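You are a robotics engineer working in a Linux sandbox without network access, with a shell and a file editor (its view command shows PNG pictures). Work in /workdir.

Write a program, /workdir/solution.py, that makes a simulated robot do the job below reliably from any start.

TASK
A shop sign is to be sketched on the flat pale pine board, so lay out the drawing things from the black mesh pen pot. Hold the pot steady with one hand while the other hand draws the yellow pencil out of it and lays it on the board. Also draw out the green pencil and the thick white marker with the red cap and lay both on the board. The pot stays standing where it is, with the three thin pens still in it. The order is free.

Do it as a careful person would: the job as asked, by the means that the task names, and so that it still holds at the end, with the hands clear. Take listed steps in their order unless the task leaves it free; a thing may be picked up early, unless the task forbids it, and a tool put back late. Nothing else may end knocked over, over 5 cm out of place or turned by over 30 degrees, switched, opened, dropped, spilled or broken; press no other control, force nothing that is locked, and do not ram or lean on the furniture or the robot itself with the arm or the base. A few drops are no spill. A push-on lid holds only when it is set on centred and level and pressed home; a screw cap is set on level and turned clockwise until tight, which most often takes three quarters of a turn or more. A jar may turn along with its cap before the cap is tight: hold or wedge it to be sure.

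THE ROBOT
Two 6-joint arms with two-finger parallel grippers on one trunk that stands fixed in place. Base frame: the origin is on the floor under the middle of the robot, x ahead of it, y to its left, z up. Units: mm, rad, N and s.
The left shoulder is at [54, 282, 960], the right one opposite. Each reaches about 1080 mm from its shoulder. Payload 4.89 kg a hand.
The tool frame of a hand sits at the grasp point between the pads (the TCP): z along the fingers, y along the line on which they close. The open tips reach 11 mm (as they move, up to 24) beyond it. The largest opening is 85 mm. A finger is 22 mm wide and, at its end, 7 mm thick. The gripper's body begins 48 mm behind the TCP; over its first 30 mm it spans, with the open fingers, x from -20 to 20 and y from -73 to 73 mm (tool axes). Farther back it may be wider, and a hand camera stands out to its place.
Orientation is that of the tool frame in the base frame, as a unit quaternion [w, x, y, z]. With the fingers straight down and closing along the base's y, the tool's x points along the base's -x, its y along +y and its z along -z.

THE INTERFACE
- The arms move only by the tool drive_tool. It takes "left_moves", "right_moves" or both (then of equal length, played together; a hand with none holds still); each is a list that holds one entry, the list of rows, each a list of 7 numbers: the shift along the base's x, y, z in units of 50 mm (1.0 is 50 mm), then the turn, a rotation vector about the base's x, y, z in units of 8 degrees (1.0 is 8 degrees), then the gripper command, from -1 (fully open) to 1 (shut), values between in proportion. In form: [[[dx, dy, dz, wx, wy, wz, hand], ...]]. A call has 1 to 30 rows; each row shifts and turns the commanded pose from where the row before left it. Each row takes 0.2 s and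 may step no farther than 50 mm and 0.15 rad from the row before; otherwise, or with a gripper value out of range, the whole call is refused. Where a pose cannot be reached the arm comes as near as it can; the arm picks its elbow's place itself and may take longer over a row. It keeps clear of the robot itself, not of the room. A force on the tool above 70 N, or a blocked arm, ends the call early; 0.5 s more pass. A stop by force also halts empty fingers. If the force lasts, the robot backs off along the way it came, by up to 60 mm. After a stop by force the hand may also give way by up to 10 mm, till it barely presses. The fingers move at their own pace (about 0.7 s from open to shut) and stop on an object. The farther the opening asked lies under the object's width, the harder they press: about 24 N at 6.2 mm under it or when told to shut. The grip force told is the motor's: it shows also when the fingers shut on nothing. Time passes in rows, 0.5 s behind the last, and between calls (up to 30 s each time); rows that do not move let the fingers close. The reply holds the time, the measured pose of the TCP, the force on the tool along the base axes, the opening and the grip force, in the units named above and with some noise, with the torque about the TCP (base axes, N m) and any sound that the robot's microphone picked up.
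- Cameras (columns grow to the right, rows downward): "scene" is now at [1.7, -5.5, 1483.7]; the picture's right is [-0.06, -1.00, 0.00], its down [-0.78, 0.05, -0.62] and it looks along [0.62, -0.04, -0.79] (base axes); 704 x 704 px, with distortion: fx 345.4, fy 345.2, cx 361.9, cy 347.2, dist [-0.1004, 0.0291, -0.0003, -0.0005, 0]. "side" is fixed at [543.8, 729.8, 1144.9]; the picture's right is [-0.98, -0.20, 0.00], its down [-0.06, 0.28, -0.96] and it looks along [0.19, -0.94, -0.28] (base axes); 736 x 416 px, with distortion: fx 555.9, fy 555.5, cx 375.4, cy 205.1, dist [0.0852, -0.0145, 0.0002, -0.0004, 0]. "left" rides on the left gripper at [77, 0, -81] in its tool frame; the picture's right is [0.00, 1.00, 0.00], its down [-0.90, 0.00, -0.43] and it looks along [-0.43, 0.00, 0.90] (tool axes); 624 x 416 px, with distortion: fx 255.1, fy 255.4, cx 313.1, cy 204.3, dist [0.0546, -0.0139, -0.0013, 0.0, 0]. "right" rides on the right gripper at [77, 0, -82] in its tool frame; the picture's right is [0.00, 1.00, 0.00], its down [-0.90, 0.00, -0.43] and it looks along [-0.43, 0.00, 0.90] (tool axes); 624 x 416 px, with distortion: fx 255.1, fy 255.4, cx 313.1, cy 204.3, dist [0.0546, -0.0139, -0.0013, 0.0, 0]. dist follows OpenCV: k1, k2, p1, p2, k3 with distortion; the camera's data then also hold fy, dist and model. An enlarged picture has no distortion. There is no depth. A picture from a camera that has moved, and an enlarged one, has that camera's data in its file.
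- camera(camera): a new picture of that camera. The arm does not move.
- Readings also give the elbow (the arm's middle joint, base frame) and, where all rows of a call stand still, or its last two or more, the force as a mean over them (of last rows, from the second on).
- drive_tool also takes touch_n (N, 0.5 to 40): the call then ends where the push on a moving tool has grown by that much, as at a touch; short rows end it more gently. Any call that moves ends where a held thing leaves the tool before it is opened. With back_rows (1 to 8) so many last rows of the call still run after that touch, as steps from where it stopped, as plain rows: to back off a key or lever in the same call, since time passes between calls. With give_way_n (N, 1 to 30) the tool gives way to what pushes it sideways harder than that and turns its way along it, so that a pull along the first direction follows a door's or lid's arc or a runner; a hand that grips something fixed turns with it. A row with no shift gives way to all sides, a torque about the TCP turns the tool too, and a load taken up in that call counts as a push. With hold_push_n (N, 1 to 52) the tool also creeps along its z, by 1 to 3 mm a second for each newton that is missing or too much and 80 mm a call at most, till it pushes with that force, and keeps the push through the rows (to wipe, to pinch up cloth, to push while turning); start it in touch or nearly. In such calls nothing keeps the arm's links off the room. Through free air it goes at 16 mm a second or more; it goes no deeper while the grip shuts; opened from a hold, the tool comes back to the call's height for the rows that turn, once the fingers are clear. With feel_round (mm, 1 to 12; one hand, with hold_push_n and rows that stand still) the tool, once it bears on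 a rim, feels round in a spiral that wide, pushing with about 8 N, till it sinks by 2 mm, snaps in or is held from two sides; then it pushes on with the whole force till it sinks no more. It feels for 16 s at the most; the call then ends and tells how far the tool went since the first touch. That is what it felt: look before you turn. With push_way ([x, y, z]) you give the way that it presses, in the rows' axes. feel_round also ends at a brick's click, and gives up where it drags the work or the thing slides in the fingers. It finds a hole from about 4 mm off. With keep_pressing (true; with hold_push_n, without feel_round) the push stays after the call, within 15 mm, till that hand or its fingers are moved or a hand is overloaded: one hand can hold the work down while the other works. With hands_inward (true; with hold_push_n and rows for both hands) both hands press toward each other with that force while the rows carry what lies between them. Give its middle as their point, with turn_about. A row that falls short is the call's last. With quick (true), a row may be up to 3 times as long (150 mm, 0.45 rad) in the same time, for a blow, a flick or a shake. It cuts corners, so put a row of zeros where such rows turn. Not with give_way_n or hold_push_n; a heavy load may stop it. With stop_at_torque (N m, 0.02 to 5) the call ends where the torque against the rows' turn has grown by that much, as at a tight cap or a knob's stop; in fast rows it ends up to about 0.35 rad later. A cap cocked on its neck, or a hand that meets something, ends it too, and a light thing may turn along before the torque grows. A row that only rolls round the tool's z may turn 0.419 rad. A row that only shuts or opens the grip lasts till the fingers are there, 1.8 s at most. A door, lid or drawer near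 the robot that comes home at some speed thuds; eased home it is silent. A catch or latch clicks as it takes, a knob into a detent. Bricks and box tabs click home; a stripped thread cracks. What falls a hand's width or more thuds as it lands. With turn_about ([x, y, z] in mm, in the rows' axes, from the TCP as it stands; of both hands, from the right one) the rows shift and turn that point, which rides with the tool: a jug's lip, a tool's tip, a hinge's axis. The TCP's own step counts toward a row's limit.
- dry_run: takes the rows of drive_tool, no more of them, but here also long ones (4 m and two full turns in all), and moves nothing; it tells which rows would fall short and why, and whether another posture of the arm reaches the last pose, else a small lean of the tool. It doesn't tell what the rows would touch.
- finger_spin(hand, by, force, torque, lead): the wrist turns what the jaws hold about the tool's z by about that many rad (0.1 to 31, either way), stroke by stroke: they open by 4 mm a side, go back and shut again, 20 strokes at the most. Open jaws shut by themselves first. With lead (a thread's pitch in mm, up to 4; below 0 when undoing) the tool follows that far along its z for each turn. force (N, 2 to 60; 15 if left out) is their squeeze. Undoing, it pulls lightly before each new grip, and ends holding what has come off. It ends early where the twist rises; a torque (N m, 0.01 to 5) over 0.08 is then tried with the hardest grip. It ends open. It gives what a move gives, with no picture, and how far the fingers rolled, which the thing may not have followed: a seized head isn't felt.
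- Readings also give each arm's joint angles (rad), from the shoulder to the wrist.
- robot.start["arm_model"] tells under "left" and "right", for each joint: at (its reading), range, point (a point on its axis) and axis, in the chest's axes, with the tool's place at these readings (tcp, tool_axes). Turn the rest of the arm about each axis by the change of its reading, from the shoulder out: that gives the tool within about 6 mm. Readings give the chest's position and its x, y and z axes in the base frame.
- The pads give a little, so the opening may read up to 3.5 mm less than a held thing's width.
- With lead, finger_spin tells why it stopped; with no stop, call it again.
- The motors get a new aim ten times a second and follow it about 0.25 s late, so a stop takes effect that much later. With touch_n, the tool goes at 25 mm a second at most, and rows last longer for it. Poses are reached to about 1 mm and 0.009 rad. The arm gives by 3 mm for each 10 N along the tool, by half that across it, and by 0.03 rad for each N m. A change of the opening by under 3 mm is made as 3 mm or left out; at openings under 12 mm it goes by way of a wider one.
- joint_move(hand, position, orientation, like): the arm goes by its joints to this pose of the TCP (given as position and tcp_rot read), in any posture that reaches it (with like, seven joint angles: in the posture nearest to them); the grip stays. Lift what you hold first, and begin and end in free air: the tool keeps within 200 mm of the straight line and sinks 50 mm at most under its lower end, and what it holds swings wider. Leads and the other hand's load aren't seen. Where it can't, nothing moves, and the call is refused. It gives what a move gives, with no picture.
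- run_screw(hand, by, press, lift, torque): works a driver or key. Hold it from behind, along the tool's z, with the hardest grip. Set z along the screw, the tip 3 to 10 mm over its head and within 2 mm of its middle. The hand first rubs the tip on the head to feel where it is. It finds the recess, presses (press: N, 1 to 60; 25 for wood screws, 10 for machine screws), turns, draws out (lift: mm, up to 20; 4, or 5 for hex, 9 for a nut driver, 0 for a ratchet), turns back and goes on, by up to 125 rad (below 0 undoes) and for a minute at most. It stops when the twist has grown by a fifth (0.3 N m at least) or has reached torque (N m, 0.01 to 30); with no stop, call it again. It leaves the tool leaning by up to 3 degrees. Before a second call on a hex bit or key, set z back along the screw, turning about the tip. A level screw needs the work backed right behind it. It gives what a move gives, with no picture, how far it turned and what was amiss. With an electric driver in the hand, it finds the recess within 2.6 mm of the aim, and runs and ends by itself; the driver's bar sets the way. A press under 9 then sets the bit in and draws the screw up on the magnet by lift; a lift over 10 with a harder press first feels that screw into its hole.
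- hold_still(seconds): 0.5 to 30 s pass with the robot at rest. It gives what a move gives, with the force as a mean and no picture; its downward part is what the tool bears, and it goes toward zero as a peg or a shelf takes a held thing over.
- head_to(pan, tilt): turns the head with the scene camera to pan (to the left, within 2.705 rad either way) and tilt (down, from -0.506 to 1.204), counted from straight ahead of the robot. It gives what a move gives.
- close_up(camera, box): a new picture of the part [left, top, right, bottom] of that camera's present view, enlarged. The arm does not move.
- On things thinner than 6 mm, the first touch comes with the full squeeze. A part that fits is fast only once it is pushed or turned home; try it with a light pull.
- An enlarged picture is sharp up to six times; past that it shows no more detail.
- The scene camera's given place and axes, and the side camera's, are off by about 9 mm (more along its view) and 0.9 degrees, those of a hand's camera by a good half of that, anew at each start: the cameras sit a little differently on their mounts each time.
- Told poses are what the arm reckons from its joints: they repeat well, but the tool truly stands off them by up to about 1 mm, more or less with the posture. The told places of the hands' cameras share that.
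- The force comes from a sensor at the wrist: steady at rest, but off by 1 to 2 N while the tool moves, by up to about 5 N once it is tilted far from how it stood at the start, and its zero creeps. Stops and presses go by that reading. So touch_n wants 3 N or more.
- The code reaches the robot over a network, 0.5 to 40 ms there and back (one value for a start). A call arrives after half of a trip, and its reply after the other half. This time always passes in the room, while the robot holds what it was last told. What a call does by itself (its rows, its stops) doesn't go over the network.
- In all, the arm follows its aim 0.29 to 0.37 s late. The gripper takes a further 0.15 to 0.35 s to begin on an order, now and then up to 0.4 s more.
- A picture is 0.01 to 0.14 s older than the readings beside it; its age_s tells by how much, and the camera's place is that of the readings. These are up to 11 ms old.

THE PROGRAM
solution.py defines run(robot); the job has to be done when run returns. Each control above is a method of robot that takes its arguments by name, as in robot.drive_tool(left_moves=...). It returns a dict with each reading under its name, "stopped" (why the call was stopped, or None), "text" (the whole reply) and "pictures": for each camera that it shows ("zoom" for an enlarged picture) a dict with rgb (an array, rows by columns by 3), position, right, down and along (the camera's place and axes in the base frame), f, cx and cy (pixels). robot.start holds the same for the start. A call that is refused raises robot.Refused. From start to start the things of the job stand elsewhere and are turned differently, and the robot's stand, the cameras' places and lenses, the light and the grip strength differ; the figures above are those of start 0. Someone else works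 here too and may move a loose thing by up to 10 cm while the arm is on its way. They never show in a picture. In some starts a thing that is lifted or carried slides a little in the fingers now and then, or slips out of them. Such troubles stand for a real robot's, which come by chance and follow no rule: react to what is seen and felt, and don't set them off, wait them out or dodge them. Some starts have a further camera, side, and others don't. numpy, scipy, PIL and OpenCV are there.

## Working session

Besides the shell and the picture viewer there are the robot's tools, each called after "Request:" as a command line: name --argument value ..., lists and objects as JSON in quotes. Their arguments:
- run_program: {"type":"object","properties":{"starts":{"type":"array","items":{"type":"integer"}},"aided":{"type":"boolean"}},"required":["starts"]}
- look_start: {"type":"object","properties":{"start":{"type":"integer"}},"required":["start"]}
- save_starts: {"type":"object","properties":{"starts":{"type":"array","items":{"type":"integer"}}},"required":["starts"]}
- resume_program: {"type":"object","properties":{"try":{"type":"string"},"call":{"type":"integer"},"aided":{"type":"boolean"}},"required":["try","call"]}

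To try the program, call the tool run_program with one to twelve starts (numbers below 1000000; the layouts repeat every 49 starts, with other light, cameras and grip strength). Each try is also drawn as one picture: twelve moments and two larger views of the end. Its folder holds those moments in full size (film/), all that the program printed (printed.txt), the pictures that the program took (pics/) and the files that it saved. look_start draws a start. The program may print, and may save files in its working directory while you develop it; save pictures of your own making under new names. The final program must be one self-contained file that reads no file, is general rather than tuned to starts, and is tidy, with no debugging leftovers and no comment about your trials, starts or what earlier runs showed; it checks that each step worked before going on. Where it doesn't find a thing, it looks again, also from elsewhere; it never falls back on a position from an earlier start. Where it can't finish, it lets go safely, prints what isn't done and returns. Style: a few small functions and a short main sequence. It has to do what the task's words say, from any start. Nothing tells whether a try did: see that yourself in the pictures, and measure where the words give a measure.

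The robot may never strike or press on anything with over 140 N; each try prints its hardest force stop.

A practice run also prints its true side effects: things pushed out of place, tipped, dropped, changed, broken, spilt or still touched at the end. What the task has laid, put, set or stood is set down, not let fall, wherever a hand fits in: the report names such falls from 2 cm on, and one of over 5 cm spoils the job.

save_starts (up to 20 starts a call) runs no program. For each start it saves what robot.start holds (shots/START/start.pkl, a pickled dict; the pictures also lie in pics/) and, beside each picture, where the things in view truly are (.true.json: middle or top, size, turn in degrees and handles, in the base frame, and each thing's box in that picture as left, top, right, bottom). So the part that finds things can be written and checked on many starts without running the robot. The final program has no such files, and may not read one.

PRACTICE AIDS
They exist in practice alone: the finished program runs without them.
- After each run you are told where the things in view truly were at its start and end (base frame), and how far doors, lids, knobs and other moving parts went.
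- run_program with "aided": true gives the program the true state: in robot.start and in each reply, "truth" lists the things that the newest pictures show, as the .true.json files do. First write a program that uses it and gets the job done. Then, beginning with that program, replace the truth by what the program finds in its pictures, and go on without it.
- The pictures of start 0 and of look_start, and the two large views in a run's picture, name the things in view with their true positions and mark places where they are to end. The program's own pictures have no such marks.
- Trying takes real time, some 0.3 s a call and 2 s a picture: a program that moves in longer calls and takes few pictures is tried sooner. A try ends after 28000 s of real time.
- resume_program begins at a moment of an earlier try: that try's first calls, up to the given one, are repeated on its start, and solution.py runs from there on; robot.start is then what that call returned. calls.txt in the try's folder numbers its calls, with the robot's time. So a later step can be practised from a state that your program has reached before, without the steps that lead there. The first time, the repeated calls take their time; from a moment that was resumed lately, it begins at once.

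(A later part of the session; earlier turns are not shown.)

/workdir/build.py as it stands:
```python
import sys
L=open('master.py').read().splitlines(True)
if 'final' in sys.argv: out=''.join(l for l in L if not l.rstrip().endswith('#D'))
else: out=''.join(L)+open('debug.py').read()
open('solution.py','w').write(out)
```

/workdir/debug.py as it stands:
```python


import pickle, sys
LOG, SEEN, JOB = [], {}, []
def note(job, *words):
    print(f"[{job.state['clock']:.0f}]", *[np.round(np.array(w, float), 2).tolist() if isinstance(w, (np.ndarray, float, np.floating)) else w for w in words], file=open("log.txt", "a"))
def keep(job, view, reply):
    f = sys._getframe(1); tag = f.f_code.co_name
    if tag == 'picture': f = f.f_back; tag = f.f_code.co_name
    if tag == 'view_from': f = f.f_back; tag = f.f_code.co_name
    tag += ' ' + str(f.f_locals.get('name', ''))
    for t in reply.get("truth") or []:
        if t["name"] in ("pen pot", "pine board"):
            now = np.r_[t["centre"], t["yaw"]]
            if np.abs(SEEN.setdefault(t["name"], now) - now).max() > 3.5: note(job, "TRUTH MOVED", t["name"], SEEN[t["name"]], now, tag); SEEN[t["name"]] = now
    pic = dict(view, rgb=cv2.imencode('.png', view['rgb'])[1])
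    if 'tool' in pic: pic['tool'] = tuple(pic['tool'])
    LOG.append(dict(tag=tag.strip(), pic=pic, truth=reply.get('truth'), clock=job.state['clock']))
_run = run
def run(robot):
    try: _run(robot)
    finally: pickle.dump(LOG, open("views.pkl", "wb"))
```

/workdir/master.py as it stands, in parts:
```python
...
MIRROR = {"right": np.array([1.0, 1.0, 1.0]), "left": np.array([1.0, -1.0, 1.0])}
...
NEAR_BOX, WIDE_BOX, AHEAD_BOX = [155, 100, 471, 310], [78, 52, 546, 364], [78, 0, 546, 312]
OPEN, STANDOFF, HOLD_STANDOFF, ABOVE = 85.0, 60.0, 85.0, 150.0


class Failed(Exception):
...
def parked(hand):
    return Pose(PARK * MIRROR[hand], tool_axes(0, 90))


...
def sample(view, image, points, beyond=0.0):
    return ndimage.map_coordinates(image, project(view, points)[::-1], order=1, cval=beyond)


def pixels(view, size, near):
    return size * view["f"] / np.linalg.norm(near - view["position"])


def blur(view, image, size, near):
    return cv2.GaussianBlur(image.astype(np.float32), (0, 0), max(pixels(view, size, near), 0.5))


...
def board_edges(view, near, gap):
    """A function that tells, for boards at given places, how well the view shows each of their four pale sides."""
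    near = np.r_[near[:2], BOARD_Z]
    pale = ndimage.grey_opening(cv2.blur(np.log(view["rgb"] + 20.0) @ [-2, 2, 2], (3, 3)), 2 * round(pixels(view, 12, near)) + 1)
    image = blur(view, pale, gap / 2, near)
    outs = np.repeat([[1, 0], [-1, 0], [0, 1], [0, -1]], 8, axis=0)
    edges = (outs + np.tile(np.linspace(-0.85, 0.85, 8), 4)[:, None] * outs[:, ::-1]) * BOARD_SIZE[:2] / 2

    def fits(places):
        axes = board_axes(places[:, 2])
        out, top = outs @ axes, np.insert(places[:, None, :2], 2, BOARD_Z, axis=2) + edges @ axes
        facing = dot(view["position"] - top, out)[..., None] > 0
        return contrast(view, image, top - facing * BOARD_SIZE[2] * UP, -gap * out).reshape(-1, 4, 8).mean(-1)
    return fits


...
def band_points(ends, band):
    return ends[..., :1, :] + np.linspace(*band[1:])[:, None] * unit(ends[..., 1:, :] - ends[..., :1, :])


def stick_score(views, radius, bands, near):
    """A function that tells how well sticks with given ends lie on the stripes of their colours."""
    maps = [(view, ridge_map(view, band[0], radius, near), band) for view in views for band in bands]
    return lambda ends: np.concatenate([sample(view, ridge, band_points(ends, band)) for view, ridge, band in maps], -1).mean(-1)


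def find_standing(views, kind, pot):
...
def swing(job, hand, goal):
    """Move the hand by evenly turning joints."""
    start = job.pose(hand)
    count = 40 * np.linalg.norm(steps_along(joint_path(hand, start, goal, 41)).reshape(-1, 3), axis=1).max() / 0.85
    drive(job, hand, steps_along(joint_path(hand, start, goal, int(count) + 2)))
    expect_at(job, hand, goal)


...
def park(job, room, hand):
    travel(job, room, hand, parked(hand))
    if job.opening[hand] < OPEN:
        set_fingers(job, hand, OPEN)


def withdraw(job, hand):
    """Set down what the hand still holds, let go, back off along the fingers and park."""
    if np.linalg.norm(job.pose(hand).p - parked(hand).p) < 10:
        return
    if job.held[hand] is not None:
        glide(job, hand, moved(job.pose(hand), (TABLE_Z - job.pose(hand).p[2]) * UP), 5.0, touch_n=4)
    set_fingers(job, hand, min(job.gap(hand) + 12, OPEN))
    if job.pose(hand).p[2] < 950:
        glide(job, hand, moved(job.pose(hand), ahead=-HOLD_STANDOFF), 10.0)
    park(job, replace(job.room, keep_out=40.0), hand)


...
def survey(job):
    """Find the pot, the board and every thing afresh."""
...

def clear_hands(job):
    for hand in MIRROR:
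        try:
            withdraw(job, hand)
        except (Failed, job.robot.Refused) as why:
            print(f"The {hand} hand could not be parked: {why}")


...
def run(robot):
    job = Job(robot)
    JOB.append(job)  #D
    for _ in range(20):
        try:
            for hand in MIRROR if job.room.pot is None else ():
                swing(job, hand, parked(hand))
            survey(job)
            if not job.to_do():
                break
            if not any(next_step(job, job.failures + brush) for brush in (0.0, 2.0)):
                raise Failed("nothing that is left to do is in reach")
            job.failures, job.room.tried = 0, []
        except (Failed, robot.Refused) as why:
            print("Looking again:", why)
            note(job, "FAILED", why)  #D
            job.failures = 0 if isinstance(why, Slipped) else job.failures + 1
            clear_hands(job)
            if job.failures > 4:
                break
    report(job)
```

```bash
cd /workdir; python3 - <<'E'
s=open('master.py').read()
s=s.replace('''    """Set down what the hand still holds, let go, back off along the fingers and park."""
''','''    """Set down what the hand still holds, let go, back off along the fingers and park."""
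    if job.room.back is None:
        swing(job, hand, parked(hand))
''')
s=s.replace('''    for _ in range(20):
        try:
            for hand in MIRROR if job.room.pot is None else ():
                swing(job, hand, parked(hand))
            survey(job)''','''    clear_hands(job)
    for _ in range(MOST_ROUNDS):
        try:
            survey(job)''')
s=s.replace('''            if job.failures > 4:''','''            if job.failures == MOST_FAILURES:''')
s=s.replace('''OPEN, STANDOFF, HOLD_STANDOFF, ABOVE = 85.0, 60.0, 85.0, 150.0
''','''OPEN, STANDOFF, HOLD_STANDOFF, ABOVE = 85.0, 60.0, 85.0, 150.0
MOST_ROUNDS, MOST_FAILURES = 20, 5
''')
s=s.replace('''    pale = ndimage.grey_opening(cv2.blur(np.log(view["rgb"] + 20.0) @ [-2, 2, 2], (3, 3)), 2 * round(pixels(view, 12, near)) + 1)
    image = blur(view, pale, gap / 2, near)
''','''    pale = cv2.blur(np.log(view["rgb"] + 20.0) @ [-2, 2, 2], (3, 3))
    image = blur(view, ndimage.grey_opening(pale, 2 * round(pixels(view, 12, near)) + 1), gap / 2, near)
''')
s=s.replace('''    return lambda ends: np.concatenate([sample(view, ridge, band_points(ends, band)) for view, ridge, band in maps], -1).mean(-1)
''','''    return lambda ends: np.concatenate([sample(view, ridge, band_points(ends, band))
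                                        for view, ridge, band in maps], -1).mean(-1)
''')
open('master.py','w').write(s)
E
python3 build.py final; python3 -m pyflakes solution.py 2>&1 | head; awk 'length>122{print FILENAME": "FNR": "length}' solution.py; grep -nE "note\(|keep\(|JOB|open\(|pickle|truth|#D|print" solution.py; python3 - <<'E'
import re,ast
s=open('/workdir/solution.py').read()
t=ast.parse(s)
names=[n.name for n in ast.walk(t) if isinstance(n,(ast.FunctionDef,ast.ClassDef))]+[x.id for n in t.body if isinstance(n,ast.Assign) for x in ast.walk(n.targets[0]) if isinstance(x,ast.Name)]
print([n for n in names if len(re.findall(r'\b'+n+r'\b',s))<2])
for f in ast.walk(t):
    if isinstance(f,ast.FunctionDef):
        loads={x.id for x in ast.walk(f) if isinstance(x,ast.Name) and isinstance(x.ctx,ast.Load)}
        st={x.id for x in ast.walk(f) if isinstance(x,ast.Name) and isinstance(x.ctx,ast.Store)}|{a.arg for a in f.args.args}
        if st-loads-{'_'}: print(f.name,st-loads)
E
tail -25 solution.py; wc -l solution.py
```

```text
python3.13: No module named pyflakes
solution.py: 431: 123
solution.py: 432: 124
solution.py: 479: 125
solution.py: 984: 123
979:            print(f"The {hand} hand could not be parked: {why}")
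985:    print("Not done: " + "; ".join(missing) if missing else "Done: both pencils and the marker lie on the board.")
1000:            print("Looking again:", why)
['run', '__init__']

def report(job):
    missing = [f"the {name} is not laid on the board" for name in job.to_do()]
    missing += [f"the {name} is not seen in the pot" for name in KINDS if name not in WANTED and not job.room.in_pot(name)]
    print("Not done: " + "; ".join(missing) if missing else "Done: both pencils and the marker lie on the board.")


def run(robot):
    job = Job(robot)
    clear_hands(job)
    for _ in range(MOST_ROUNDS):
        try:
            survey(job)
            if not job.to_do():
                break
            if not any(next_step(job, job.failures + brush) for brush in (0.0, 2.0)):
                raise Failed("nothing that is left to do is in reach")
            job.failures, job.room.tried = 0, []
        except (Failed, robot.Refused) as why:
            print("Looking again:", why)
            job.failures = 0 if isinstance(why, Slipped) else job.failures + 1
            clear_hands(job)
            if job.failures == MOST_FAILURES:
                break
    report(job)
1005 solution.py
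```

Request:
run_program --starts '[1029,1030,1031,1032,1033,1035,1036,1038,1039,1041,1042,1044]'

```text
start 1029: the program ran to its end; ended at 274 s after 125 calls; force stops 0; side effects: none; picture: runs/021_start1029/film.png
truly, at the start (base frame, mm): pen pot middle [810.0, 169.0, 784.0], turned -87.0 degrees; pencil middle [839.0, 154.0, 824.0], turned 154.0 degrees; pine board middle [701.0, -142.0, 745.0], turned 14.0 degrees; pencil middle [781.0, 183.0, 824.0], turned -25.0 degrees; marker pen middle [811.0, 185.0, 806.0], turned 20.0 degrees; earring card middle [906.0, 420.0, 1306.0], turned -90.0 degrees; earring card middle [906.0, 540.0, 1306.0], turned -90.0 degrees; table easel middle [808.0, -520.0, 938.0], turned -138.0 degrees; pen middle [787.0, 152.0, 810.0], turned 33.0 degrees; pen middle [811.0, 141.0, 810.0], turned 95.0 degrees; pen middle [834.0, 183.0, 810.0], turned -151.0 degrees
truly, at the end (base frame, mm): pen pot middle [810.0, 168.0, 784.0], turned -87.0 degrees; pencil middle [642.0, -154.0, 759.0], turned -77.0 degrees; pine board middle [701.0, -142.0, 745.0], turned 14.0 degrees; pencil middle [751.0, -130.0, 759.0], turned -77.0 degrees; marker pen middle [697.0, -143.0, 765.0], turned -78.0 degrees; table easel middle [808.0, -520.0, 938.0], turned -138.0 degrees
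Done: both pencils and the marker lie on the board.

start 1030: the program ran to its end; ended at 277 s after 127 calls; force stops 0; side effects: none; picture: runs/021_start1030/film.png
truly, at the start (base frame, mm): pen pot middle [831.0, 80.0, 784.0], turned -32.0 degrees; pencil middle [859.0, 95.0, 824.0], turned -151.0 degrees; pine board middle [731.0, -148.0, 745.0], turned -131.0 degrees; pencil middle [803.0, 64.0, 824.0], turned 30.0 degrees; marker pen middle [818.0, 90.0, 806.0], turned 74.0 degrees; table easel middle [808.0, -520.0, 938.0], turned -138.0 degrees; pen middle [831.0, 51.0, 810.0], turned 88.0 degrees; pen middle [833.0, 108.0, 810.0], turned -96.0 degrees; pen middle [854.0, 64.0, 810.0], turned 150.0 degrees
truly, at the end (base frame, mm): pen pot middle [832.0, 80.0, 784.0], turned -32.0 degrees; pencil middle [692.0, -193.0, 759.0], turned -43.0 degrees; pine board middle [731.0, -148.0, 745.0], turned -131.0 degrees; pencil middle [768.0, -112.0, 759.0], turned -43.0 degrees; marker pen middle [730.0, -152.0, 765.0], turned -42.0 degrees; table easel middle [808.0, -520.0, 938.0], turned -138.0 degrees
Done: both pencils and the marker lie on the board.

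start 1031: the program ran to its end; ended at 272 s after 127 calls; force stops 0; side effects: none; picture: runs/021_start1031/film.png
truly, at the start (base frame, mm): pen pot middle [665.0, 143.0, 784.0], turned 23.0 degrees; pencil middle [669.0, 175.0, 824.0], turned -96.0 degrees; pine board middle [741.0, -94.0, 745.0], turned -139.0 degrees; pencil middle [662.0, 111.0, 824.0], turned 85.0 degrees; marker pen middle [649.0, 138.0, 806.0], turned 130.0 degrees; pen middle [643.0, 160.0, 810.0], turned -41.0 degrees; pen middle [691.0, 153.0, 810.0], turned -155.0 degrees; pen middle [689.0, 127.0, 810.0], turned 143.0 degrees; earring card middle [906.0, 420.0, 1306.0], turned -90.0 degrees; earring card middle [906.0, 540.0, 1306.0], turned -90.0 degrees; table easel middle [808.0, -520.0, 938.0], turned -138.0 degrees
truly, at the end (base frame, mm): pen pot middle [666.0, 143.0, 784.0], turned 24.0 degrees; pencil middle [696.0, -132.0, 759.0], turned -49.0 degrees; pine board middle [741.0, -94.0, 745.0], turned -139.0 degrees; pencil middle [785.0, -57.0, 759.0], turned -51.0 degrees; marker pen middle [739.0, -95.0, 765.0], turned -49.0 degrees; table easel middle [808.0, -520.0, 938.0], turned -138.0 degrees; pen middle [644.0, 161.0, 810.0], turned -43.0 degrees
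Done: both pencils and the marker lie on the board.

start 1032: the program ran to its end; ended at 341 s after 159 calls; force stops 0; side effects: none; picture: runs/021_start1032/film.png
truly, at the start (base frame, mm): pen pot middle [706.0, 341.0, 784.0], turned -101.0 degrees; pencil middle [730.0, 320.0, 824.0], turned 140.0 degrees; pine board middle [678.0, -109.0, 745.0], turned -8.0 degrees; pencil middle [682.0, 361.0, 824.0], turned -39.0 degrees; marker pen middle [711.0, 357.0, 806.0], turned 6.0 degrees; pen middle [679.0, 330.0, 810.0], turned 19.0 degrees; pen middle [700.0, 313.0, 810.0], turned 81.0 degrees; pen middle [733.0, 349.0, 810.0], turned -165.0 degrees
truly, at the end (base frame, mm): pen pot middle [708.0, 341.0, 784.0], turned -100.0 degrees; pencil middle [617.0, -104.0, 759.0], turned -97.0 degrees; pine board middle [678.0, -109.0, 745.0], turned -8.0 degrees; pencil middle [728.0, -121.0, 759.0], turned -98.0 degrees; marker pen middle [671.0, -111.0, 765.0], turned -97.0 degrees; pen middle [681.0, 330.0, 809.0], turned 19.0 degrees; table easel middle [808.0, -470.0, 938.0], turned -138.0 degrees; pen middle [703.0, 313.0, 810.0], turned 94.0 degrees; pen middle [734.0, 350.0, 810.0], turned -165.0 degrees; dust cloth middle [418.0, -759.0, 756.0], its own corners [[579.0, -820.0, 736.0], [400.0, -809.0, 736.0], [250.0, -709.0, 736.0], [471.0, -701.0, 738.0]], 20% lying open
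Looking again: the thing slipped out of the left hand
Done: both pencils and the marker lie on the board.

start 1033: the program ran to its end; ended at 269 s after 128 calls; force stops 0; side effects: none; picture: runs/021_start1033/film.png
truly, at the start (base frame, mm): pen pot middle [855.0, 286.0, 784.0], turned 116.0 degrees; pencil middle [823.0, 288.0, 824.0], turned -3.0 degrees; pine board middle [768.0, -74.0, 745.0], turned -163.0 degrees; pencil middle [887.0, 284.0, 824.0], turned 178.0 degrees; marker pen middle [860.0, 270.0, 806.0], turned -138.0 degrees
truly, at the end (base frame, mm): pen pot middle [855.0, 285.0, 784.0], turned 115.0 degrees; pencil middle [716.0, -90.0, 759.0], turned -73.0 degrees; pine board middle [768.0, -74.0, 745.0], turned -163.0 degrees; pencil middle [823.0, -56.0, 759.0], turned -74.0 degrees; marker pen middle [770.0, -72.0, 763.0], turned -73.0 degrees; table easel middle [808.0, -470.0, 938.0], turned -138.0 degrees; dust cloth middle [418.0, -759.0, 756.0], its own corners [[579.0, -820.0, 736.0], [400.0, -809.0, 736.0], [250.0, -709.0, 736.0], [471.0, -701.0, 738.0]], 20% lying open
Done: both pencils and the marker lie on the board.

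start 1035: the program ran to its end; ended at 447 s after 200 calls; force stops 0; side effects: none; picture: runs/021_start1035/film.png
truly, at the start (base frame, mm): pen pot middle [698.0, 97.0, 784.0], turned 98.0 degrees; pencil middle [668.0, 109.0, 824.0], turned -21.0 degrees; pine board middle [772.0, -187.0, 745.0], turned -84.0 degrees; pencil middle [728.0, 85.0, 824.0], turned 160.0 degrees; marker pen middle [698.0, 80.0, 806.0], turned -156.0 degrees; pen middle [695.0, 125.0, 810.0], turned -80.0 degrees; pen middle [720.0, 115.0, 810.0], turned -142.0 degrees; pen middle [675.0, 80.0, 810.0], turned 34.0 degrees; table easel middle [858.0, -520.0, 938.0], turned -138.0 degrees
truly, at the end (base frame, mm): pen pot middle [700.0, 97.0, 784.0], turned 99.0 degrees; pencil middle [773.0, -242.0, 759.0], turned -175.0 degrees; pine board middle [772.0, -187.0, 745.0], turned -84.0 degrees; pencil middle [765.0, -133.0, 759.0], turned -2.0 degrees; marker pen middle [772.0, -181.0, 763.0], turned 6.0 degrees; table easel middle [858.0, -520.0, 938.0], turned -138.0 degrees
Looking again: the yellow pencil is not seen where it was
Looking again: the thing slipped out of the right hand
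Done: both pencils and the marker lie on the board.

start 1036: the program ran to its end; ended at 273 s after 127 calls; force stops 0; side effects: none; picture: runs/021_start1036/film.png
truly, at the start (base frame, mm): pen pot middle [841.0, 286.0, 784.0], turned 162.0 degrees; pencil middle [817.0, 264.0, 824.0], turned 43.0 degrees; pine board middle [734.0, 29.0, 745.0], turned -169.0 degrees; pencil middle [865.0, 307.0, 824.0], turned -136.0 degrees; marker pen middle [856.0, 278.0, 806.0], turned -92.0 degrees; pen middle [815.0, 295.0, 810.0], turned -16.0 degrees; pen middle [834.0, 314.0, 810.0], turned -78.0 degrees; pen middle [846.0, 258.0, 810.0], turned 98.0 degrees; earring card middle [906.0, 470.0, 1306.0], turned -90.0 degrees
truly, at the end (base frame, mm): pen pot middle [841.0, 285.0, 784.0], turned 161.0 degrees; pencil middle [679.0, 19.0, 759.0], turned -79.0 degrees; pine board middle [734.0, 29.0, 745.0], turned -169.0 degrees; pencil middle [791.0, 40.0, 759.0], turned -79.0 degrees; marker pen middle [738.0, 30.0, 763.0], turned -79.0 degrees; table easel middle [808.0, -470.0, 938.0], turned -138.0 degrees; dust cloth middle [418.0, -759.0, 756.0], its own corners [[579.0, -820.0, 736.0], [400.0, -809.0, 736.0], [250.0, -709.0, 736.0], [471.0, -701.0, 738.0]], 20% lying open
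Done: both pencils and the marker lie on the board.

start 1038: the program ran to its end; ended at 301 s after 129 calls; force stops 0; side effects: none; picture: runs/021_start1038/film.png
truly, at the start (base frame, mm): pen pot middle [799.0, 92.0, 784.0], turned -171.0 degrees; pencil middle [788.0, 62.0, 824.0], turned 70.0 degrees; pine board middle [932.0, -138.0, 745.0], turned 65.0 degrees; pencil middle [810.0, 122.0, 824.0], turned -109.0 degrees; marker pen middle [816.0, 92.0, 806.0], turned -64.0 degrees; pen middle [780.0, 113.0, 810.0], turned -51.0 degrees; pen middle [771.0, 88.0, 810.0], turned 11.0 degrees; pen middle [816.0, 69.0, 810.0], turned 125.0 degrees
truly, at the end (base frame, mm): pen pot middle [800.0, 92.0, 784.0], turned -171.0 degrees; pencil middle [906.0, -193.0, 759.0], turned -25.0 degrees; pine board middle [932.0, -138.0, 745.0], turned 65.0 degrees; pencil middle [953.0, -89.0, 759.0], turned -40.0 degrees; marker pen middle [927.0, -141.0, 765.0], turned -41.0 degrees
Done: both pencils and the marker lie on the board.

start 1039: the program ran to its end; ended at 280 s after 125 calls; force stops 0; side effects: none; picture: runs/021_start1039/film.png
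truly, at the start (base frame, mm): pen pot middle [788.0, 259.0, 784.0], turned 76.0 degrees; pencil middle [765.0, 281.0, 824.0], turned -43.0 degrees; pine board middle [754.0, -155.0, 745.0], turned 86.0 degrees; pencil middle [811.0, 237.0, 824.0], turned 138.0 degrees; marker pen middle [782.0, 243.0, 806.0], turned -178.0 degrees; pen middle [796.0, 286.0, 810.0], turned -102.0 degrees; pen middle [761.0, 252.0, 810.0], turned 12.0 degrees; pen middle [815.0, 268.0, 810.0], turned -164.0 degrees; earring card middle [956.0, 370.0, 1306.0], turned -90.0 degrees; earring card middle [956.0, 490.0, 1306.0], turned -90.0 degrees; table easel middle [858.0, -570.0, 938.0], turned -138.0 degrees
truly, at the end (base frame, mm): pen pot middle [788.0, 259.0, 784.0], turned 76.0 degrees; pencil middle [748.0, -210.0, 759.0], turned -4.0 degrees; pine board middle [754.0, -155.0, 745.0], turned 86.0 degrees; pencil middle [754.0, -100.0, 759.0], turned -4.0 degrees; marker pen middle [752.0, -154.0, 763.0], turned -4.0 degrees; table easel middle [858.0, -570.0, 938.0], turned -138.0 degrees; pen middle [761.0, 252.0, 810.0], turned 12.0 degrees
Done: both pencils and the marker lie on the board.

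start 1041: the program ran to its end; ended at 273 s after 126 calls; force stops 0; side effects: none; picture: runs/021_start1041/film.png
truly, at the start (base frame, mm): pen pot middle [913.0, 123.0, 784.0], turned 37.0 degrees; pencil middle [909.0, 154.0, 824.0], turned -82.0 degrees; pine board middle [794.0, -144.0, 745.0], turned 4.0 degrees; pencil middle [917.0, 91.0, 824.0], turned 99.0 degrees; marker pen middle [899.0, 114.0, 806.0], turned 144.0 degrees
truly, at the end (base frame, mm): pen pot middle [914.0, 122.0, 784.0], turned 37.0 degrees; pencil middle [822.0, -142.0, 759.0], turned -87.0 degrees; pine board middle [794.0, -144.0, 745.0], turned 4.0 degrees; pencil middle [737.0, -147.0, 759.0], turned -87.0 degrees; marker pen middle [781.0, -142.0, 763.0], turned -86.0 degrees; table easel middle [858.0, -570.0, 938.0], turned -138.0 degrees
Done: both pencils and the marker lie on the board.

start 1042: the program ran to its end; ended at 287 s after 140 calls; force stops 0; side effects: none; picture: runs/021_start1042/film.png
truly, at the start (base frame, mm): pen pot middle [855.0, -5.0, 784.0], turned -44.0 degrees; pencil middle [886.0, 4.0, 824.0], turned -163.0 degrees; pine board middle [751.0, -221.0, 745.0], turned -5.0 degrees; pencil middle [825.0, -15.0, 824.0], turned 19.0 degrees; marker pen middle [844.0, 8.0, 806.0], turned 63.0 degrees; earring card middle [906.0, 370.0, 1306.0], turned -90.0 degrees; pen middle [862.0, 22.0, 810.0], turned -108.0 degrees
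truly, at the end (base frame, mm): pen pot middle [855.0, -6.0, 784.0], turned -43.0 degrees; pencil middle [795.0, -226.0, 759.0], turned -95.0 degrees; pine board middle [751.0, -221.0, 745.0], turned -5.0 degrees; pencil middle [698.0, -216.0, 759.0], turned -95.0 degrees; marker pen middle [754.0, -221.0, 765.0], turned -95.0 degrees; table easel middle [808.0, -570.0, 938.0], turned -138.0 degrees
Done: both pencils and the marker lie on the board.

start 1044: the program ran to its end; ended at 280 s after 132 calls; force stops 0; side effects: none; picture: runs/021_start1044/film.png
truly, at the start (base frame, mm): pen pot middle [820.0, 266.0, 784.0], turned 89.0 degrees; pencil middle [793.0, 282.0, 824.0], turned -30.0 degrees; pine board middle [706.0, -174.0, 745.0], turned 81.0 degrees; pencil middle [848.0, 250.0, 824.0], turned 151.0 degrees; marker pen middle [818.0, 249.0, 806.0], turned -164.0 degrees; table easel middle [808.0, -520.0, 938.0], turned -138.0 degrees; pen middle [795.0, 253.0, 810.0], turned 25.0 degrees; pen middle [821.0, 294.0, 810.0], turned -89.0 degrees; pen middle [845.0, 281.0, 810.0], turned -151.0 degrees; earring card middle [906.0, 420.0, 1306.0], turned -90.0 degrees; earring card middle [906.0, 540.0, 1306.0], turned -90.0 degrees
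truly, at the end (base frame, mm): pen pot middle [820.0, 266.0, 784.0], turned 89.0 degrees; pencil middle [693.0, -230.0, 759.0], turned -9.0 degrees; pine board middle [706.0, -174.0, 745.0], turned 81.0 degrees; pencil middle [710.0, -118.0, 759.0], turned -9.0 degrees; marker pen middle [702.0, -175.0, 763.0], turned -9.0 degrees; table easel middle [808.0, -520.0, 938.0], turned -138.0 degrees
Done: both pencils and the marker lie on the board.
```

```bash
cd /workdir; ls runs/021_start1035/pics | tail -16; cat > t_end.py <<'E'
import sys,glob,cv2,numpy as np
rows=[]
for d in sys.argv[1:]:
    f=sorted(glob.glob(d+'/pics/*zoom*.png'),key=lambda p:int(p.split('/')[-1].split('_')[0]))
    a=cv2.resize(cv2.imread(f[-1]),(312,208)); b=cv2.resize(cv2.imread(f[-3]),(312,208))
    im=np.hstack([a,b]); cv2.putText(im,d.split('start')[-1],(4,20),0,0.7,(255,0,0),2); rows.append(im)
while len(rows)%2: rows.append(0*rows[0])
cv2.imwrite('pics/end.png',np.vstack([np.hstack(rows[i:i+2]) for i in range(0,len(rows),2)]))
E
python3 t_end.py runs/021_start*
```

```text
219_scene.json
219_scene.png
220_zoom.json
220_zoom.png
222_zoom.json
222_zoom.png
224_zoom.json
224_zoom.png
226_zoom.json
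226_zoom.png
229_zoom.json
229_zoom.png
231_zoom.json
231_zoom.png
234_zoom.json
234_zoom.png
```

View /workdir/pics/end.png

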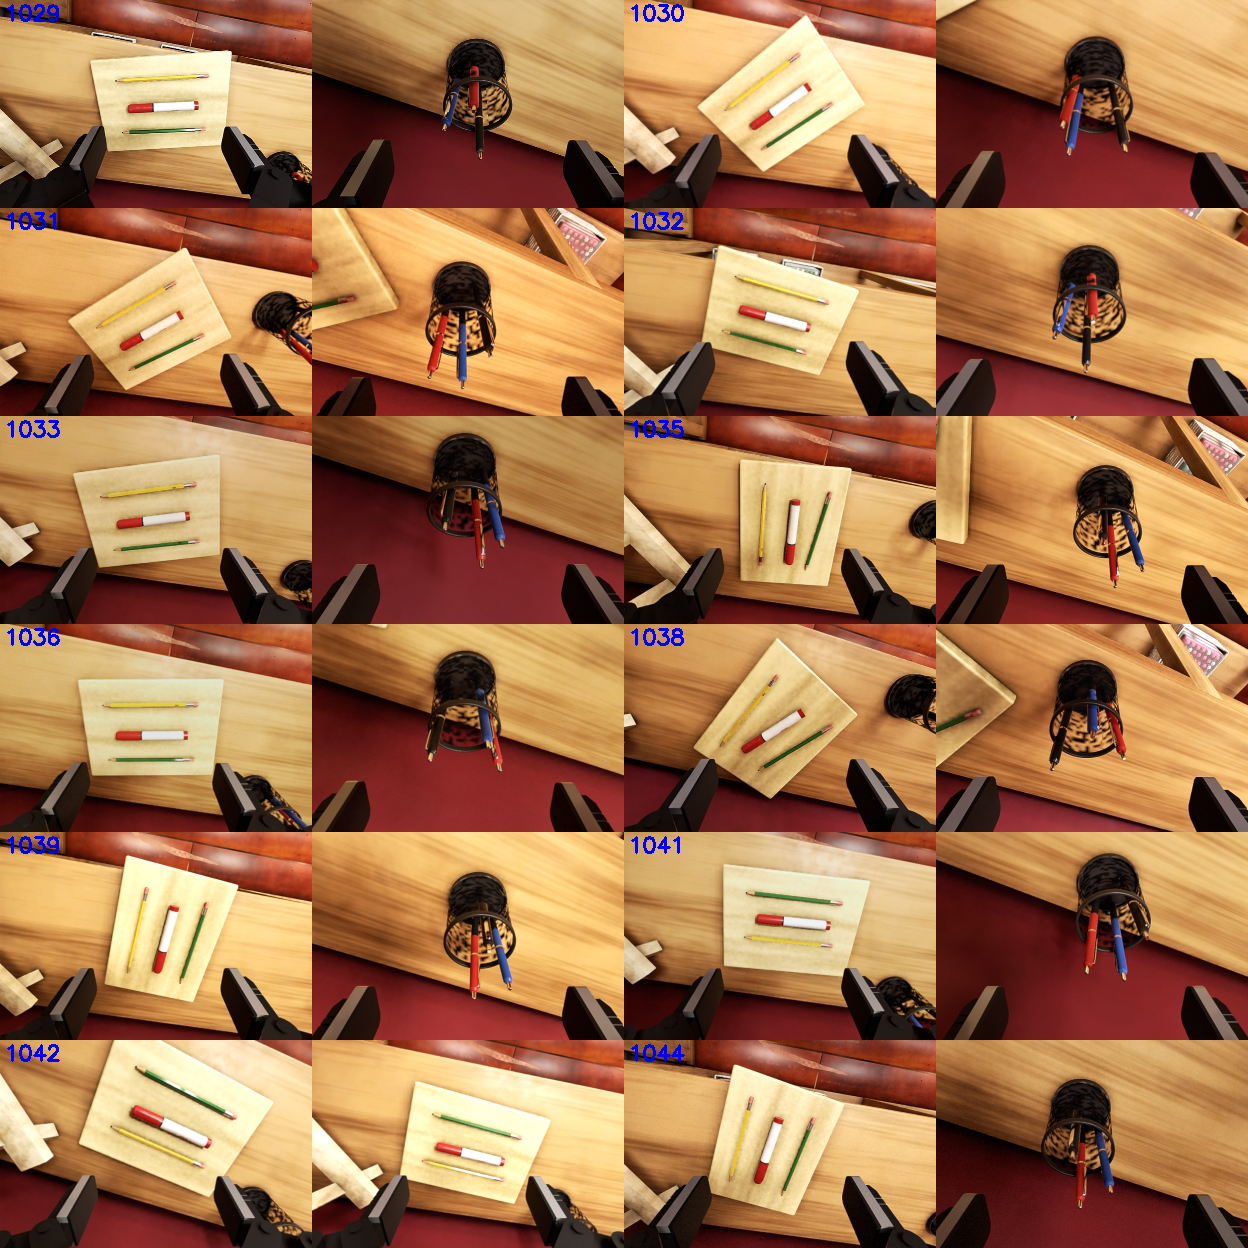

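View /workdir/runs/021_start1035/film.png

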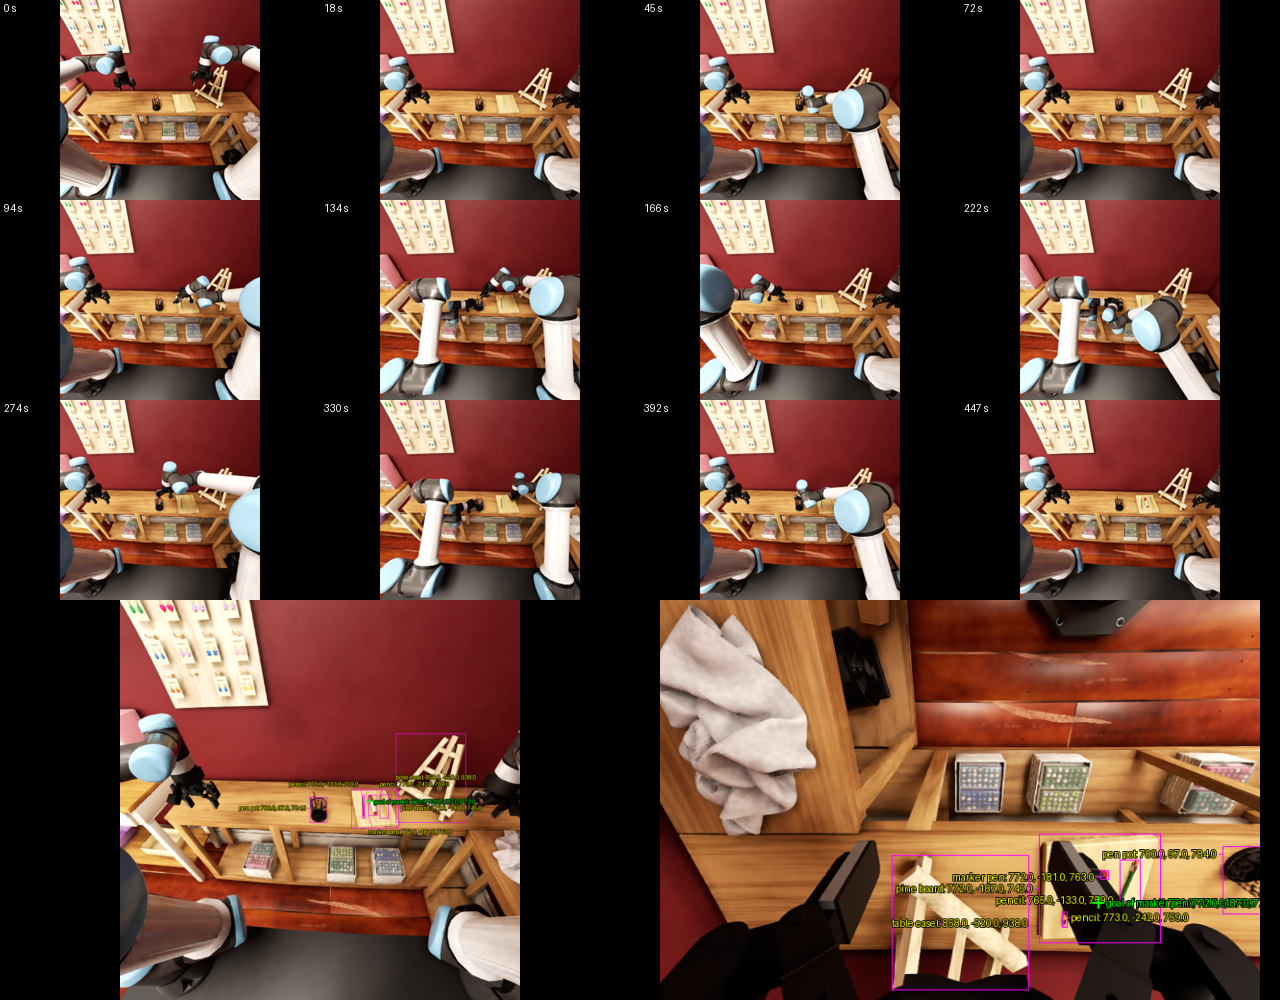

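Request:
run_program --starts '[1045,1046,1047,1048,1049,1050,1051,1052,1053,1054,1059,1061]'

```text
start 1045: the program ran to its end; ended at 279 s after 126 calls; force stops 0; side effects: none; picture: runs/022_start1045/film.png
truly, at the start (base frame, mm): pen pot middle [913.0, 40.0, 784.0], turned 89.0 degrees; pencil middle [885.0, 56.0, 824.0], turned -30.0 degrees; pine board middle [772.0, -185.0, 745.0], turned 61.0 degrees; pencil middle [941.0, 24.0, 824.0], turned 151.0 degrees; marker pen middle [911.0, 23.0, 806.0], turned -164.0 degrees; table easel middle [858.0, -570.0, 938.0], turned -138.0 degrees; pen middle [914.0, 68.0, 810.0], turned -89.0 degrees; pen middle [888.0, 27.0, 810.0], turned 25.0 degrees; pen middle [938.0, 55.0, 810.0], turned -151.0 degrees; earring card middle [956.0, 370.0, 1306.0], turned -90.0 degrees
truly, at the end (base frame, mm): pen pot middle [912.0, 39.0, 784.0], turned 89.0 degrees; pencil middle [741.0, -236.0, 759.0], turned -29.0 degrees; pine board middle [772.0, -185.0, 745.0], turned 61.0 degrees; pencil middle [794.0, -138.0, 759.0], turned -29.0 degrees; marker pen middle [769.0, -186.0, 763.0], turned -30.0 degrees; table easel middle [858.0, -570.0, 938.0], turned -138.0 degrees
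Done: both pencils and the marker lie on the board.

start 1046: the program ran to its end; ended at 282 s after 126 calls; force stops 0; side effects: none; picture: runs/022_start1046/film.png
truly, at the start (base frame, mm): pen pot middle [665.0, 213.0, 784.0], turned 162.0 degrees; pencil middle [641.0, 191.0, 824.0], turned 43.0 degrees; pine board middle [742.0, -122.0, 745.0], turned -54.0 degrees; pencil middle [688.0, 235.0, 824.0], turned -136.0 degrees; marker pen middle [680.0, 206.0, 806.0], turned -92.0 degrees; pen middle [639.0, 223.0, 810.0], turned -16.0 degrees; pen middle [658.0, 241.0, 810.0], turned -78.0 degrees; pen middle [670.0, 185.0, 810.0], turned 98.0 degrees
truly, at the end (base frame, mm): pen pot middle [666.0, 213.0, 784.0], turned 162.0 degrees; pencil middle [766.0, -157.0, 759.0], turned 36.0 degrees; pine board middle [742.0, -122.0, 745.0], turned -54.0 degrees; pencil middle [711.0, -77.0, 759.0], turned 36.0 degrees; marker pen middle [744.0, -122.0, 764.0], turned 20.0 degrees; table easel middle [808.0, -520.0, 938.0], turned -138.0 degrees; pen middle [659.0, 241.0, 809.0], turned -78.0 degrees; pen middle [639.0, 222.0, 810.0], turned -6.0 degrees; pen middle [671.0, 186.0, 810.0], turned 98.0 degrees
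Done: both pencils and the marker lie on the board.

start 1047: the program ran to its end; ended at 299 s after 142 calls; force stops 0; side effects: none; picture: runs/022_start1047/film.png
truly, at the start (base frame, mm): pen pot middle [935.0, 171.0, 784.0], turned -103.0 degrees; pencil middle [959.0, 149.0, 824.0], turned 138.0 degrees; pine board middle [743.0, -56.0, 745.0], turned -175.0 degrees; pencil middle [911.0, 192.0, 824.0], turned -41.0 degrees; marker pen middle [941.0, 186.0, 806.0], turned 4.0 degrees; earring card middle [956.0, 540.0, 1306.0], turned -90.0 degrees; earring card middle [956.0, 420.0, 1306.0], turned -90.0 degrees
truly, at the end (base frame, mm): pen pot middle [934.0, 170.0, 784.0], turned -104.0 degrees; pencil middle [685.0, -60.0, 759.0], turned -85.0 degrees; pine board middle [743.0, -56.0, 745.0], turned -175.0 degrees; pencil middle [796.0, -50.0, 759.0], turned -86.0 degrees; marker pen middle [740.0, -56.0, 765.0], turned -86.0 degrees; table easel middle [858.0, -520.0, 938.0], turned -138.0 degrees
Looking again: the pot or the board is not where the first look showed it
Done: both pencils and the marker lie on the board.

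start 1048: the program ran to its end; ended at 285 s after 128 calls; force stops 0; side effects: none; picture: runs/022_start1048/film.png
truly, at the start (base frame, mm): pen pot middle [676.0, 173.0, 784.0], turned 174.0 degrees; pencil middle [658.0, 147.0, 824.0], turned 55.0 degrees; pine board middle [734.0, -90.0, 745.0], turned -145.0 degrees; pencil middle [694.0, 199.0, 824.0], turned -124.0 degrees; marker pen middle [692.0, 169.0, 806.0], turned -79.0 degrees; pen middle [663.0, 198.0, 810.0], turned -66.0 degrees; pen middle [648.0, 176.0, 810.0], turned -4.0 degrees; table easel middle [808.0, -470.0, 938.0], turned -138.0 degrees; pen middle [687.0, 147.0, 810.0], turned 110.0 degrees; earring card middle [906.0, 470.0, 1306.0], turned -90.0 degrees; earring card middle [906.0, 590.0, 1306.0], turned -90.0 degrees
truly, at the end (base frame, mm): pen pot middle [676.0, 172.0, 784.0], turned 174.0 degrees; pencil middle [687.0, -120.0, 759.0], turned -57.0 degrees; pine board middle [734.0, -90.0, 745.0], turned -145.0 degrees; pencil middle [782.0, -57.0, 759.0], turned -57.0 degrees; marker pen middle [733.0, -89.0, 764.0], turned -57.0 degrees; table easel middle [808.0, -470.0, 938.0], turned -138.0 degrees; pen middle [663.0, 197.0, 809.0], turned -63.0 degrees; pen middle [648.0, 174.0, 810.0], turned 6.0 degrees; dust cloth middle [418.0, -759.0, 756.0], its own corners [[579.0, -820.0, 736.0], [400.0, -809.0, 736.0], [250.0, -709.0, 736.0], [471.0, -701.0, 738.0]], 20% lying open
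Done: both pencils and the marker lie on the board.

start 1049: the program ran to its end; ended at 354 s after 158 calls; force stops 0; side effects: none; picture: runs/022_start1049/film.png
truly, at the start (base frame, mm): pen pot middle [766.0, 67.0, 784.0], turned -41.0 degrees; pencil middle [796.0, 77.0, 824.0], turned -160.0 degrees; pine board middle [794.0, -155.0, 745.0], turned -80.0 degrees; pencil middle [736.0, 56.0, 824.0], turned 21.0 degrees; marker pen middle [755.0, 79.0, 806.0], turned 66.0 degrees; pen middle [762.0, 38.0, 810.0], turned 79.0 degrees; pen middle [787.0, 48.0, 810.0], turned 141.0 degrees; pen middle [772.0, 94.0, 810.0], turned -105.0 degrees; earring card middle [906.0, 420.0, 1306.0], turned -90.0 degrees; table easel middle [808.0, -520.0, 938.0], turned -138.0 degrees
truly, at the end (base frame, mm): pen pot middle [767.0, 67.0, 784.0], turned -40.0 degrees; pencil middle [805.0, -208.0, 759.0], turned 18.0 degrees; pine board middle [794.0, -155.0, 745.0], turned -80.0 degrees; pencil middle [786.0, -100.0, 759.0], turned -170.0 degrees; marker pen middle [798.0, -170.0, 765.0], turned 18.0 degrees; table easel middle [808.0, -520.0, 938.0], turned -138.0 degrees
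Looking again: the thing slipped out of the right hand
Done: both pencils and the marker lie on the board.

start 1050: the program ran to its end; ended at 276 s after 128 calls; force stops 0; side effects: none; picture: runs/022_start1050/film.png
truly, at the start (base frame, mm): pen pot middle [711.0, 305.0, 784.0], turned 23.0 degrees; pencil middle [715.0, 336.0, 824.0], turned -96.0 degrees; pine board middle [754.0, -78.0, 745.0], turned -158.0 degrees; pencil middle [708.0, 273.0, 824.0], turned 85.0 degrees; marker pen middle [695.0, 300.0, 806.0], turned 130.0 degrees; pen middle [689.0, 322.0, 810.0], turned -41.0 degrees; pen middle [737.0, 315.0, 810.0], turned -155.0 degrees; pen middle [735.0, 288.0, 810.0], turned 143.0 degrees
truly, at the end (base frame, mm): pen pot middle [711.0, 304.0, 784.0], turned 23.0 degrees; pencil middle [699.0, -100.0, 759.0], turned -66.0 degrees; pine board middle [754.0, -78.0, 745.0], turned -158.0 degrees; pencil middle [803.0, -54.0, 759.0], turned -66.0 degrees; marker pen middle [752.0, -75.0, 765.0], turned -66.0 degrees; table easel middle [808.0, -470.0, 938.0], turned -138.0 degrees; pen middle [689.0, 322.0, 810.0], turned -41.0 degrees; pen middle [737.0, 315.0, 810.0], turned -148.0 degrees; pen middle [735.0, 288.0, 809.0], turned 143.0 degrees; dust cloth middle [418.0, -759.0, 756.0], its own corners [[579.0, -820.0, 736.0], [400.0, -809.0, 736.0], [250.0, -709.0, 736.0], [471.0, -701.0, 738.0]], 20% lying open
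Done: both pencils and the marker lie on the board.

start 1051: the program ran to its end; ended at 656 s after 307 calls; force stops 0; side effects: none; picture: runs/022_start1051/film.png
truly, at the start (base frame, mm): pen pot middle [758.0, 122.0, 784.0], turned -102.0 degrees; pencil middle [782.0, 100.0, 824.0], turned 139.0 degrees; pine board middle [773.0, -118.0, 745.0], turned 88.0 degrees; pencil middle [734.0, 143.0, 824.0], turned -40.0 degrees; marker pen middle [764.0, 137.0, 806.0], turned 4.0 degrees; table easel middle [808.0, -470.0, 938.0], turned -138.0 degrees; pen middle [731.0, 112.0, 810.0], turned 18.0 degrees; pen middle [785.0, 130.0, 810.0], turned -166.0 degrees; pen middle [751.0, 94.0, 810.0], turned 80.0 degrees; earring card middle [906.0, 470.0, 1306.0], turned -90.0 degrees
truly, at the end (base frame, mm): pen pot middle [759.0, 123.0, 784.0], turned -101.0 degrees; pencil middle [778.0, -62.0, 759.0], turned 178.0 degrees; pine board middle [773.0, -118.0, 745.0], turned 88.0 degrees; pencil middle [770.0, -173.0, 759.0], turned -2.0 degrees; marker pen middle [775.0, -118.0, 765.0], turned -3.0 degrees; table easel middle [808.0, -470.0, 938.0], turned -138.0 degrees; dust cloth middle [418.0, -759.0, 756.0], its own corners [[579.0, -820.0, 736.0], [400.0, -809.0, 736.0], [250.0, -709.0, 736.0], [471.0, -701.0, 738.0]], 20% lying open
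Looking again: the thing slipped out of the left hand
Looking again: the thing slipped out of the right hand
Looking again: the thing slipped out of the right hand
Looking again: the thing slipped out of the right hand
Looking again: the thing slipped out of the right hand
Done: both pencils and the marker lie on the board.

start 1052: the program ran to its end; ended at 268 s after 128 calls; force stops 0; side effects: none; picture: runs/022_start1052/film.png
truly, at the start (base frame, mm): pen pot middle [774.0, 116.0, 784.0], turned 68.0 degrees; pencil middle [754.0, 141.0, 824.0], turned -51.0 degrees; pine board middle [832.0, -161.0, 745.0], turned 178.0 degrees; pencil middle [794.0, 91.0, 824.0], turned 130.0 degrees; marker pen middle [766.0, 101.0, 806.0], turned 174.0 degrees; pen middle [746.0, 113.0, 810.0], turned 4.0 degrees; pen middle [802.0, 121.0, 810.0], turned -172.0 degrees
truly, at the end (base frame, mm): pen pot middle [774.0, 115.0, 784.0], turned 67.0 degrees; pencil middle [892.0, -161.0, 759.0], turned -87.0 degrees; pine board middle [832.0, -161.0, 745.0], turned 178.0 degrees; pencil middle [776.0, -159.0, 759.0], turned -92.0 degrees; marker pen middle [820.0, -159.0, 763.0], turned -83.0 degrees; table easel middle [808.0, -520.0, 938.0], turned -138.0 degrees
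Done: both pencils and the marker lie on the board.

start 1053: the program ran to its end; ended at 494 s after 219 calls; force stops 0; side effects: none; picture: runs/022_start1053/film.png
truly, at the start (base frame, mm): pen pot middle [659.0, 216.0, 784.0], turned 104.0 degrees; pencil middle [628.0, 225.0, 824.0], turned -15.0 degrees; pine board middle [750.0, -56.0, 745.0], turned -85.0 degrees; pencil middle [690.0, 207.0, 824.0], turned 166.0 degrees; marker pen middle [661.0, 199.0, 806.0], turned -150.0 degrees; pen middle [653.0, 243.0, 810.0], turned -74.0 degrees; pen middle [679.0, 236.0, 810.0], turned -136.0 degrees; pen middle [638.0, 197.0, 810.0], turned 40.0 degrees; earring card middle [906.0, 420.0, 1306.0], turned -90.0 degrees; earring card middle [906.0, 540.0, 1306.0], turned -90.0 degrees
truly, at the end (base frame, mm): pen pot middle [659.0, 215.0, 784.0], turned 103.0 degrees; pencil middle [742.0, -1.0, 759.0], turned 4.0 degrees; pine board middle [750.0, -56.0, 745.0], turned -85.0 degrees; pencil middle [783.0, -126.0, 759.0], turned -177.0 degrees; marker pen middle [754.0, -56.0, 765.0], turned 4.0 degrees; table easel middle [808.0, -520.0, 938.0], turned -138.0 degrees; pen middle [652.0, 243.0, 810.0], turned -66.0 degrees; pen middle [679.0, 236.0, 809.0], turned -137.0 degrees; pen middle [638.0, 196.0, 810.0], turned 39.0 degrees
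Looking again: the thing slipped out of the right hand
Looking again: the yellow pencil is not seen where it was
Looking again: the thing slipped out of the right hand
Done: both pencils and the marker lie on the board.

start 1054: the program ran to its end; ended at 274 s after 125 calls; force stops 0; side effects: none; picture: runs/022_start1054/film.png
truly, at the start (base frame, mm): pen pot middle [875.0, 181.0, 784.0], turned 110.0 degrees; pencil middle [843.0, 186.0, 824.0], turned -9.0 degrees; pine board middle [812.0, -122.0, 745.0], turned 31.0 degrees; pencil middle [907.0, 176.0, 824.0], turned 173.0 degrees; marker pen middle [879.0, 164.0, 806.0], turned -143.0 degrees; pen middle [866.0, 207.0, 810.0], turned -68.0 degrees; pen middle [856.0, 159.0, 810.0], turned 46.0 degrees; pen middle [892.0, 204.0, 810.0], turned -130.0 degrees; table easel middle [858.0, -520.0, 938.0], turned -138.0 degrees
truly, at the end (base frame, mm): pen pot middle [875.0, 181.0, 784.0], turned 110.0 degrees; pencil middle [766.0, -150.0, 759.0], turned -59.0 degrees; pine board middle [812.0, -122.0, 745.0], turned 31.0 degrees; pencil middle [863.0, -92.0, 759.0], turned -60.0 degrees; marker pen middle [813.0, -121.0, 763.0], turned -60.0 degrees; table easel middle [858.0, -520.0, 938.0], turned -138.0 degrees
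Done: both pencils and the marker lie on the board.

start 1059: the program ran to its end; ended at 282 s after 130 calls; force stops 0; side effects: none; picture: runs/022_start1059/film.png
truly, at the start (base frame, mm): pen pot middle [807.0, 332.0, 784.0], turned 155.0 degrees; pencil middle [781.0, 313.0, 824.0], turned 36.0 degrees; pine board middle [757.0, -128.0, 745.0], turned 135.0 degrees; pencil middle [833.0, 350.0, 824.0], turned -143.0 degrees; marker pen middle [821.0, 323.0, 806.0], turned -99.0 degrees; pen middle [782.0, 345.0, 810.0], turned -23.0 degrees; pen middle [804.0, 360.0, 810.0], turned -85.0 degrees; pen middle [809.0, 304.0, 810.0], turned 91.0 degrees; earring card middle [956.0, 420.0, 1306.0], turned -90.0 degrees; earring card middle [956.0, 540.0, 1306.0], turned -90.0 degrees
truly, at the end (base frame, mm): pen pot middle [807.0, 331.0, 784.0], turned 154.0 degrees; pencil middle [792.0, -174.0, 759.0], turned 42.0 degrees; pine board middle [757.0, -128.0, 745.0], turned 135.0 degrees; pencil middle [712.0, -95.0, 759.0], turned 42.0 degrees; marker pen middle [753.0, -127.0, 764.0], turned -121.0 degrees; table easel middle [858.0, -520.0, 938.0], turned -138.0 degrees; pen middle [782.0, 344.0, 810.0], turned -20.0 degrees; pen middle [804.0, 359.0, 809.0], turned -86.0 degrees
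Done: both pencils and the marker lie on the board.

start 1061: the program ran to its end; ended at 475 s after 224 calls; force stops 0; side effects: pot of pens pen1 was pushed out of place; picture: runs/022_start1061/film.png
truly, at the start (base frame, mm): pen pot middle [838.0, 410.0, 784.0], turned -136.0 degrees; pencil middle [846.0, 379.0, 824.0], turned 105.0 degrees; pine board middle [718.0, -97.0, 745.0], turned -6.0 degrees; pencil middle [830.0, 440.0, 824.0], turned -74.0 degrees; marker pen middle [852.0, 420.0, 806.0], turned -29.0 degrees; earring card middle [906.0, 590.0, 1306.0], turned -90.0 degrees; pen middle [810.0, 416.0, 810.0], turned -16.0 degrees; earring card middle [906.0, 470.0, 1306.0], turned -90.0 degrees; pen middle [817.0, 391.0, 810.0], turned 46.0 degrees; pen middle [865.0, 401.0, 810.0], turned 160.0 degrees
truly, at the end (base frame, mm): pen pot middle [827.0, 374.0, 784.0], turned -138.0 degrees; pencil middle [662.0, -89.0, 759.0], turned -96.0 degrees; pine board middle [718.0, -97.0, 745.0], turned -6.0 degrees; pencil middle [773.0, -102.0, 759.0], turned -97.0 degrees; marker pen middle [717.0, -96.0, 765.0], turned -95.0 degrees; table easel middle [808.0, -470.0, 938.0], turned -138.0 degrees; dust cloth middle [418.0, -759.0, 756.0], its own corners [[579.0, -820.0, 736.0], [400.0, -809.0, 736.0], [250.0, -709.0, 736.0], [471.0, -701.0, 738.0]], 20% lying open; pen middle [799.0, 381.0, 810.0], turned -17.0 degrees
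Done: both pencils and the marker lie on the board.
```

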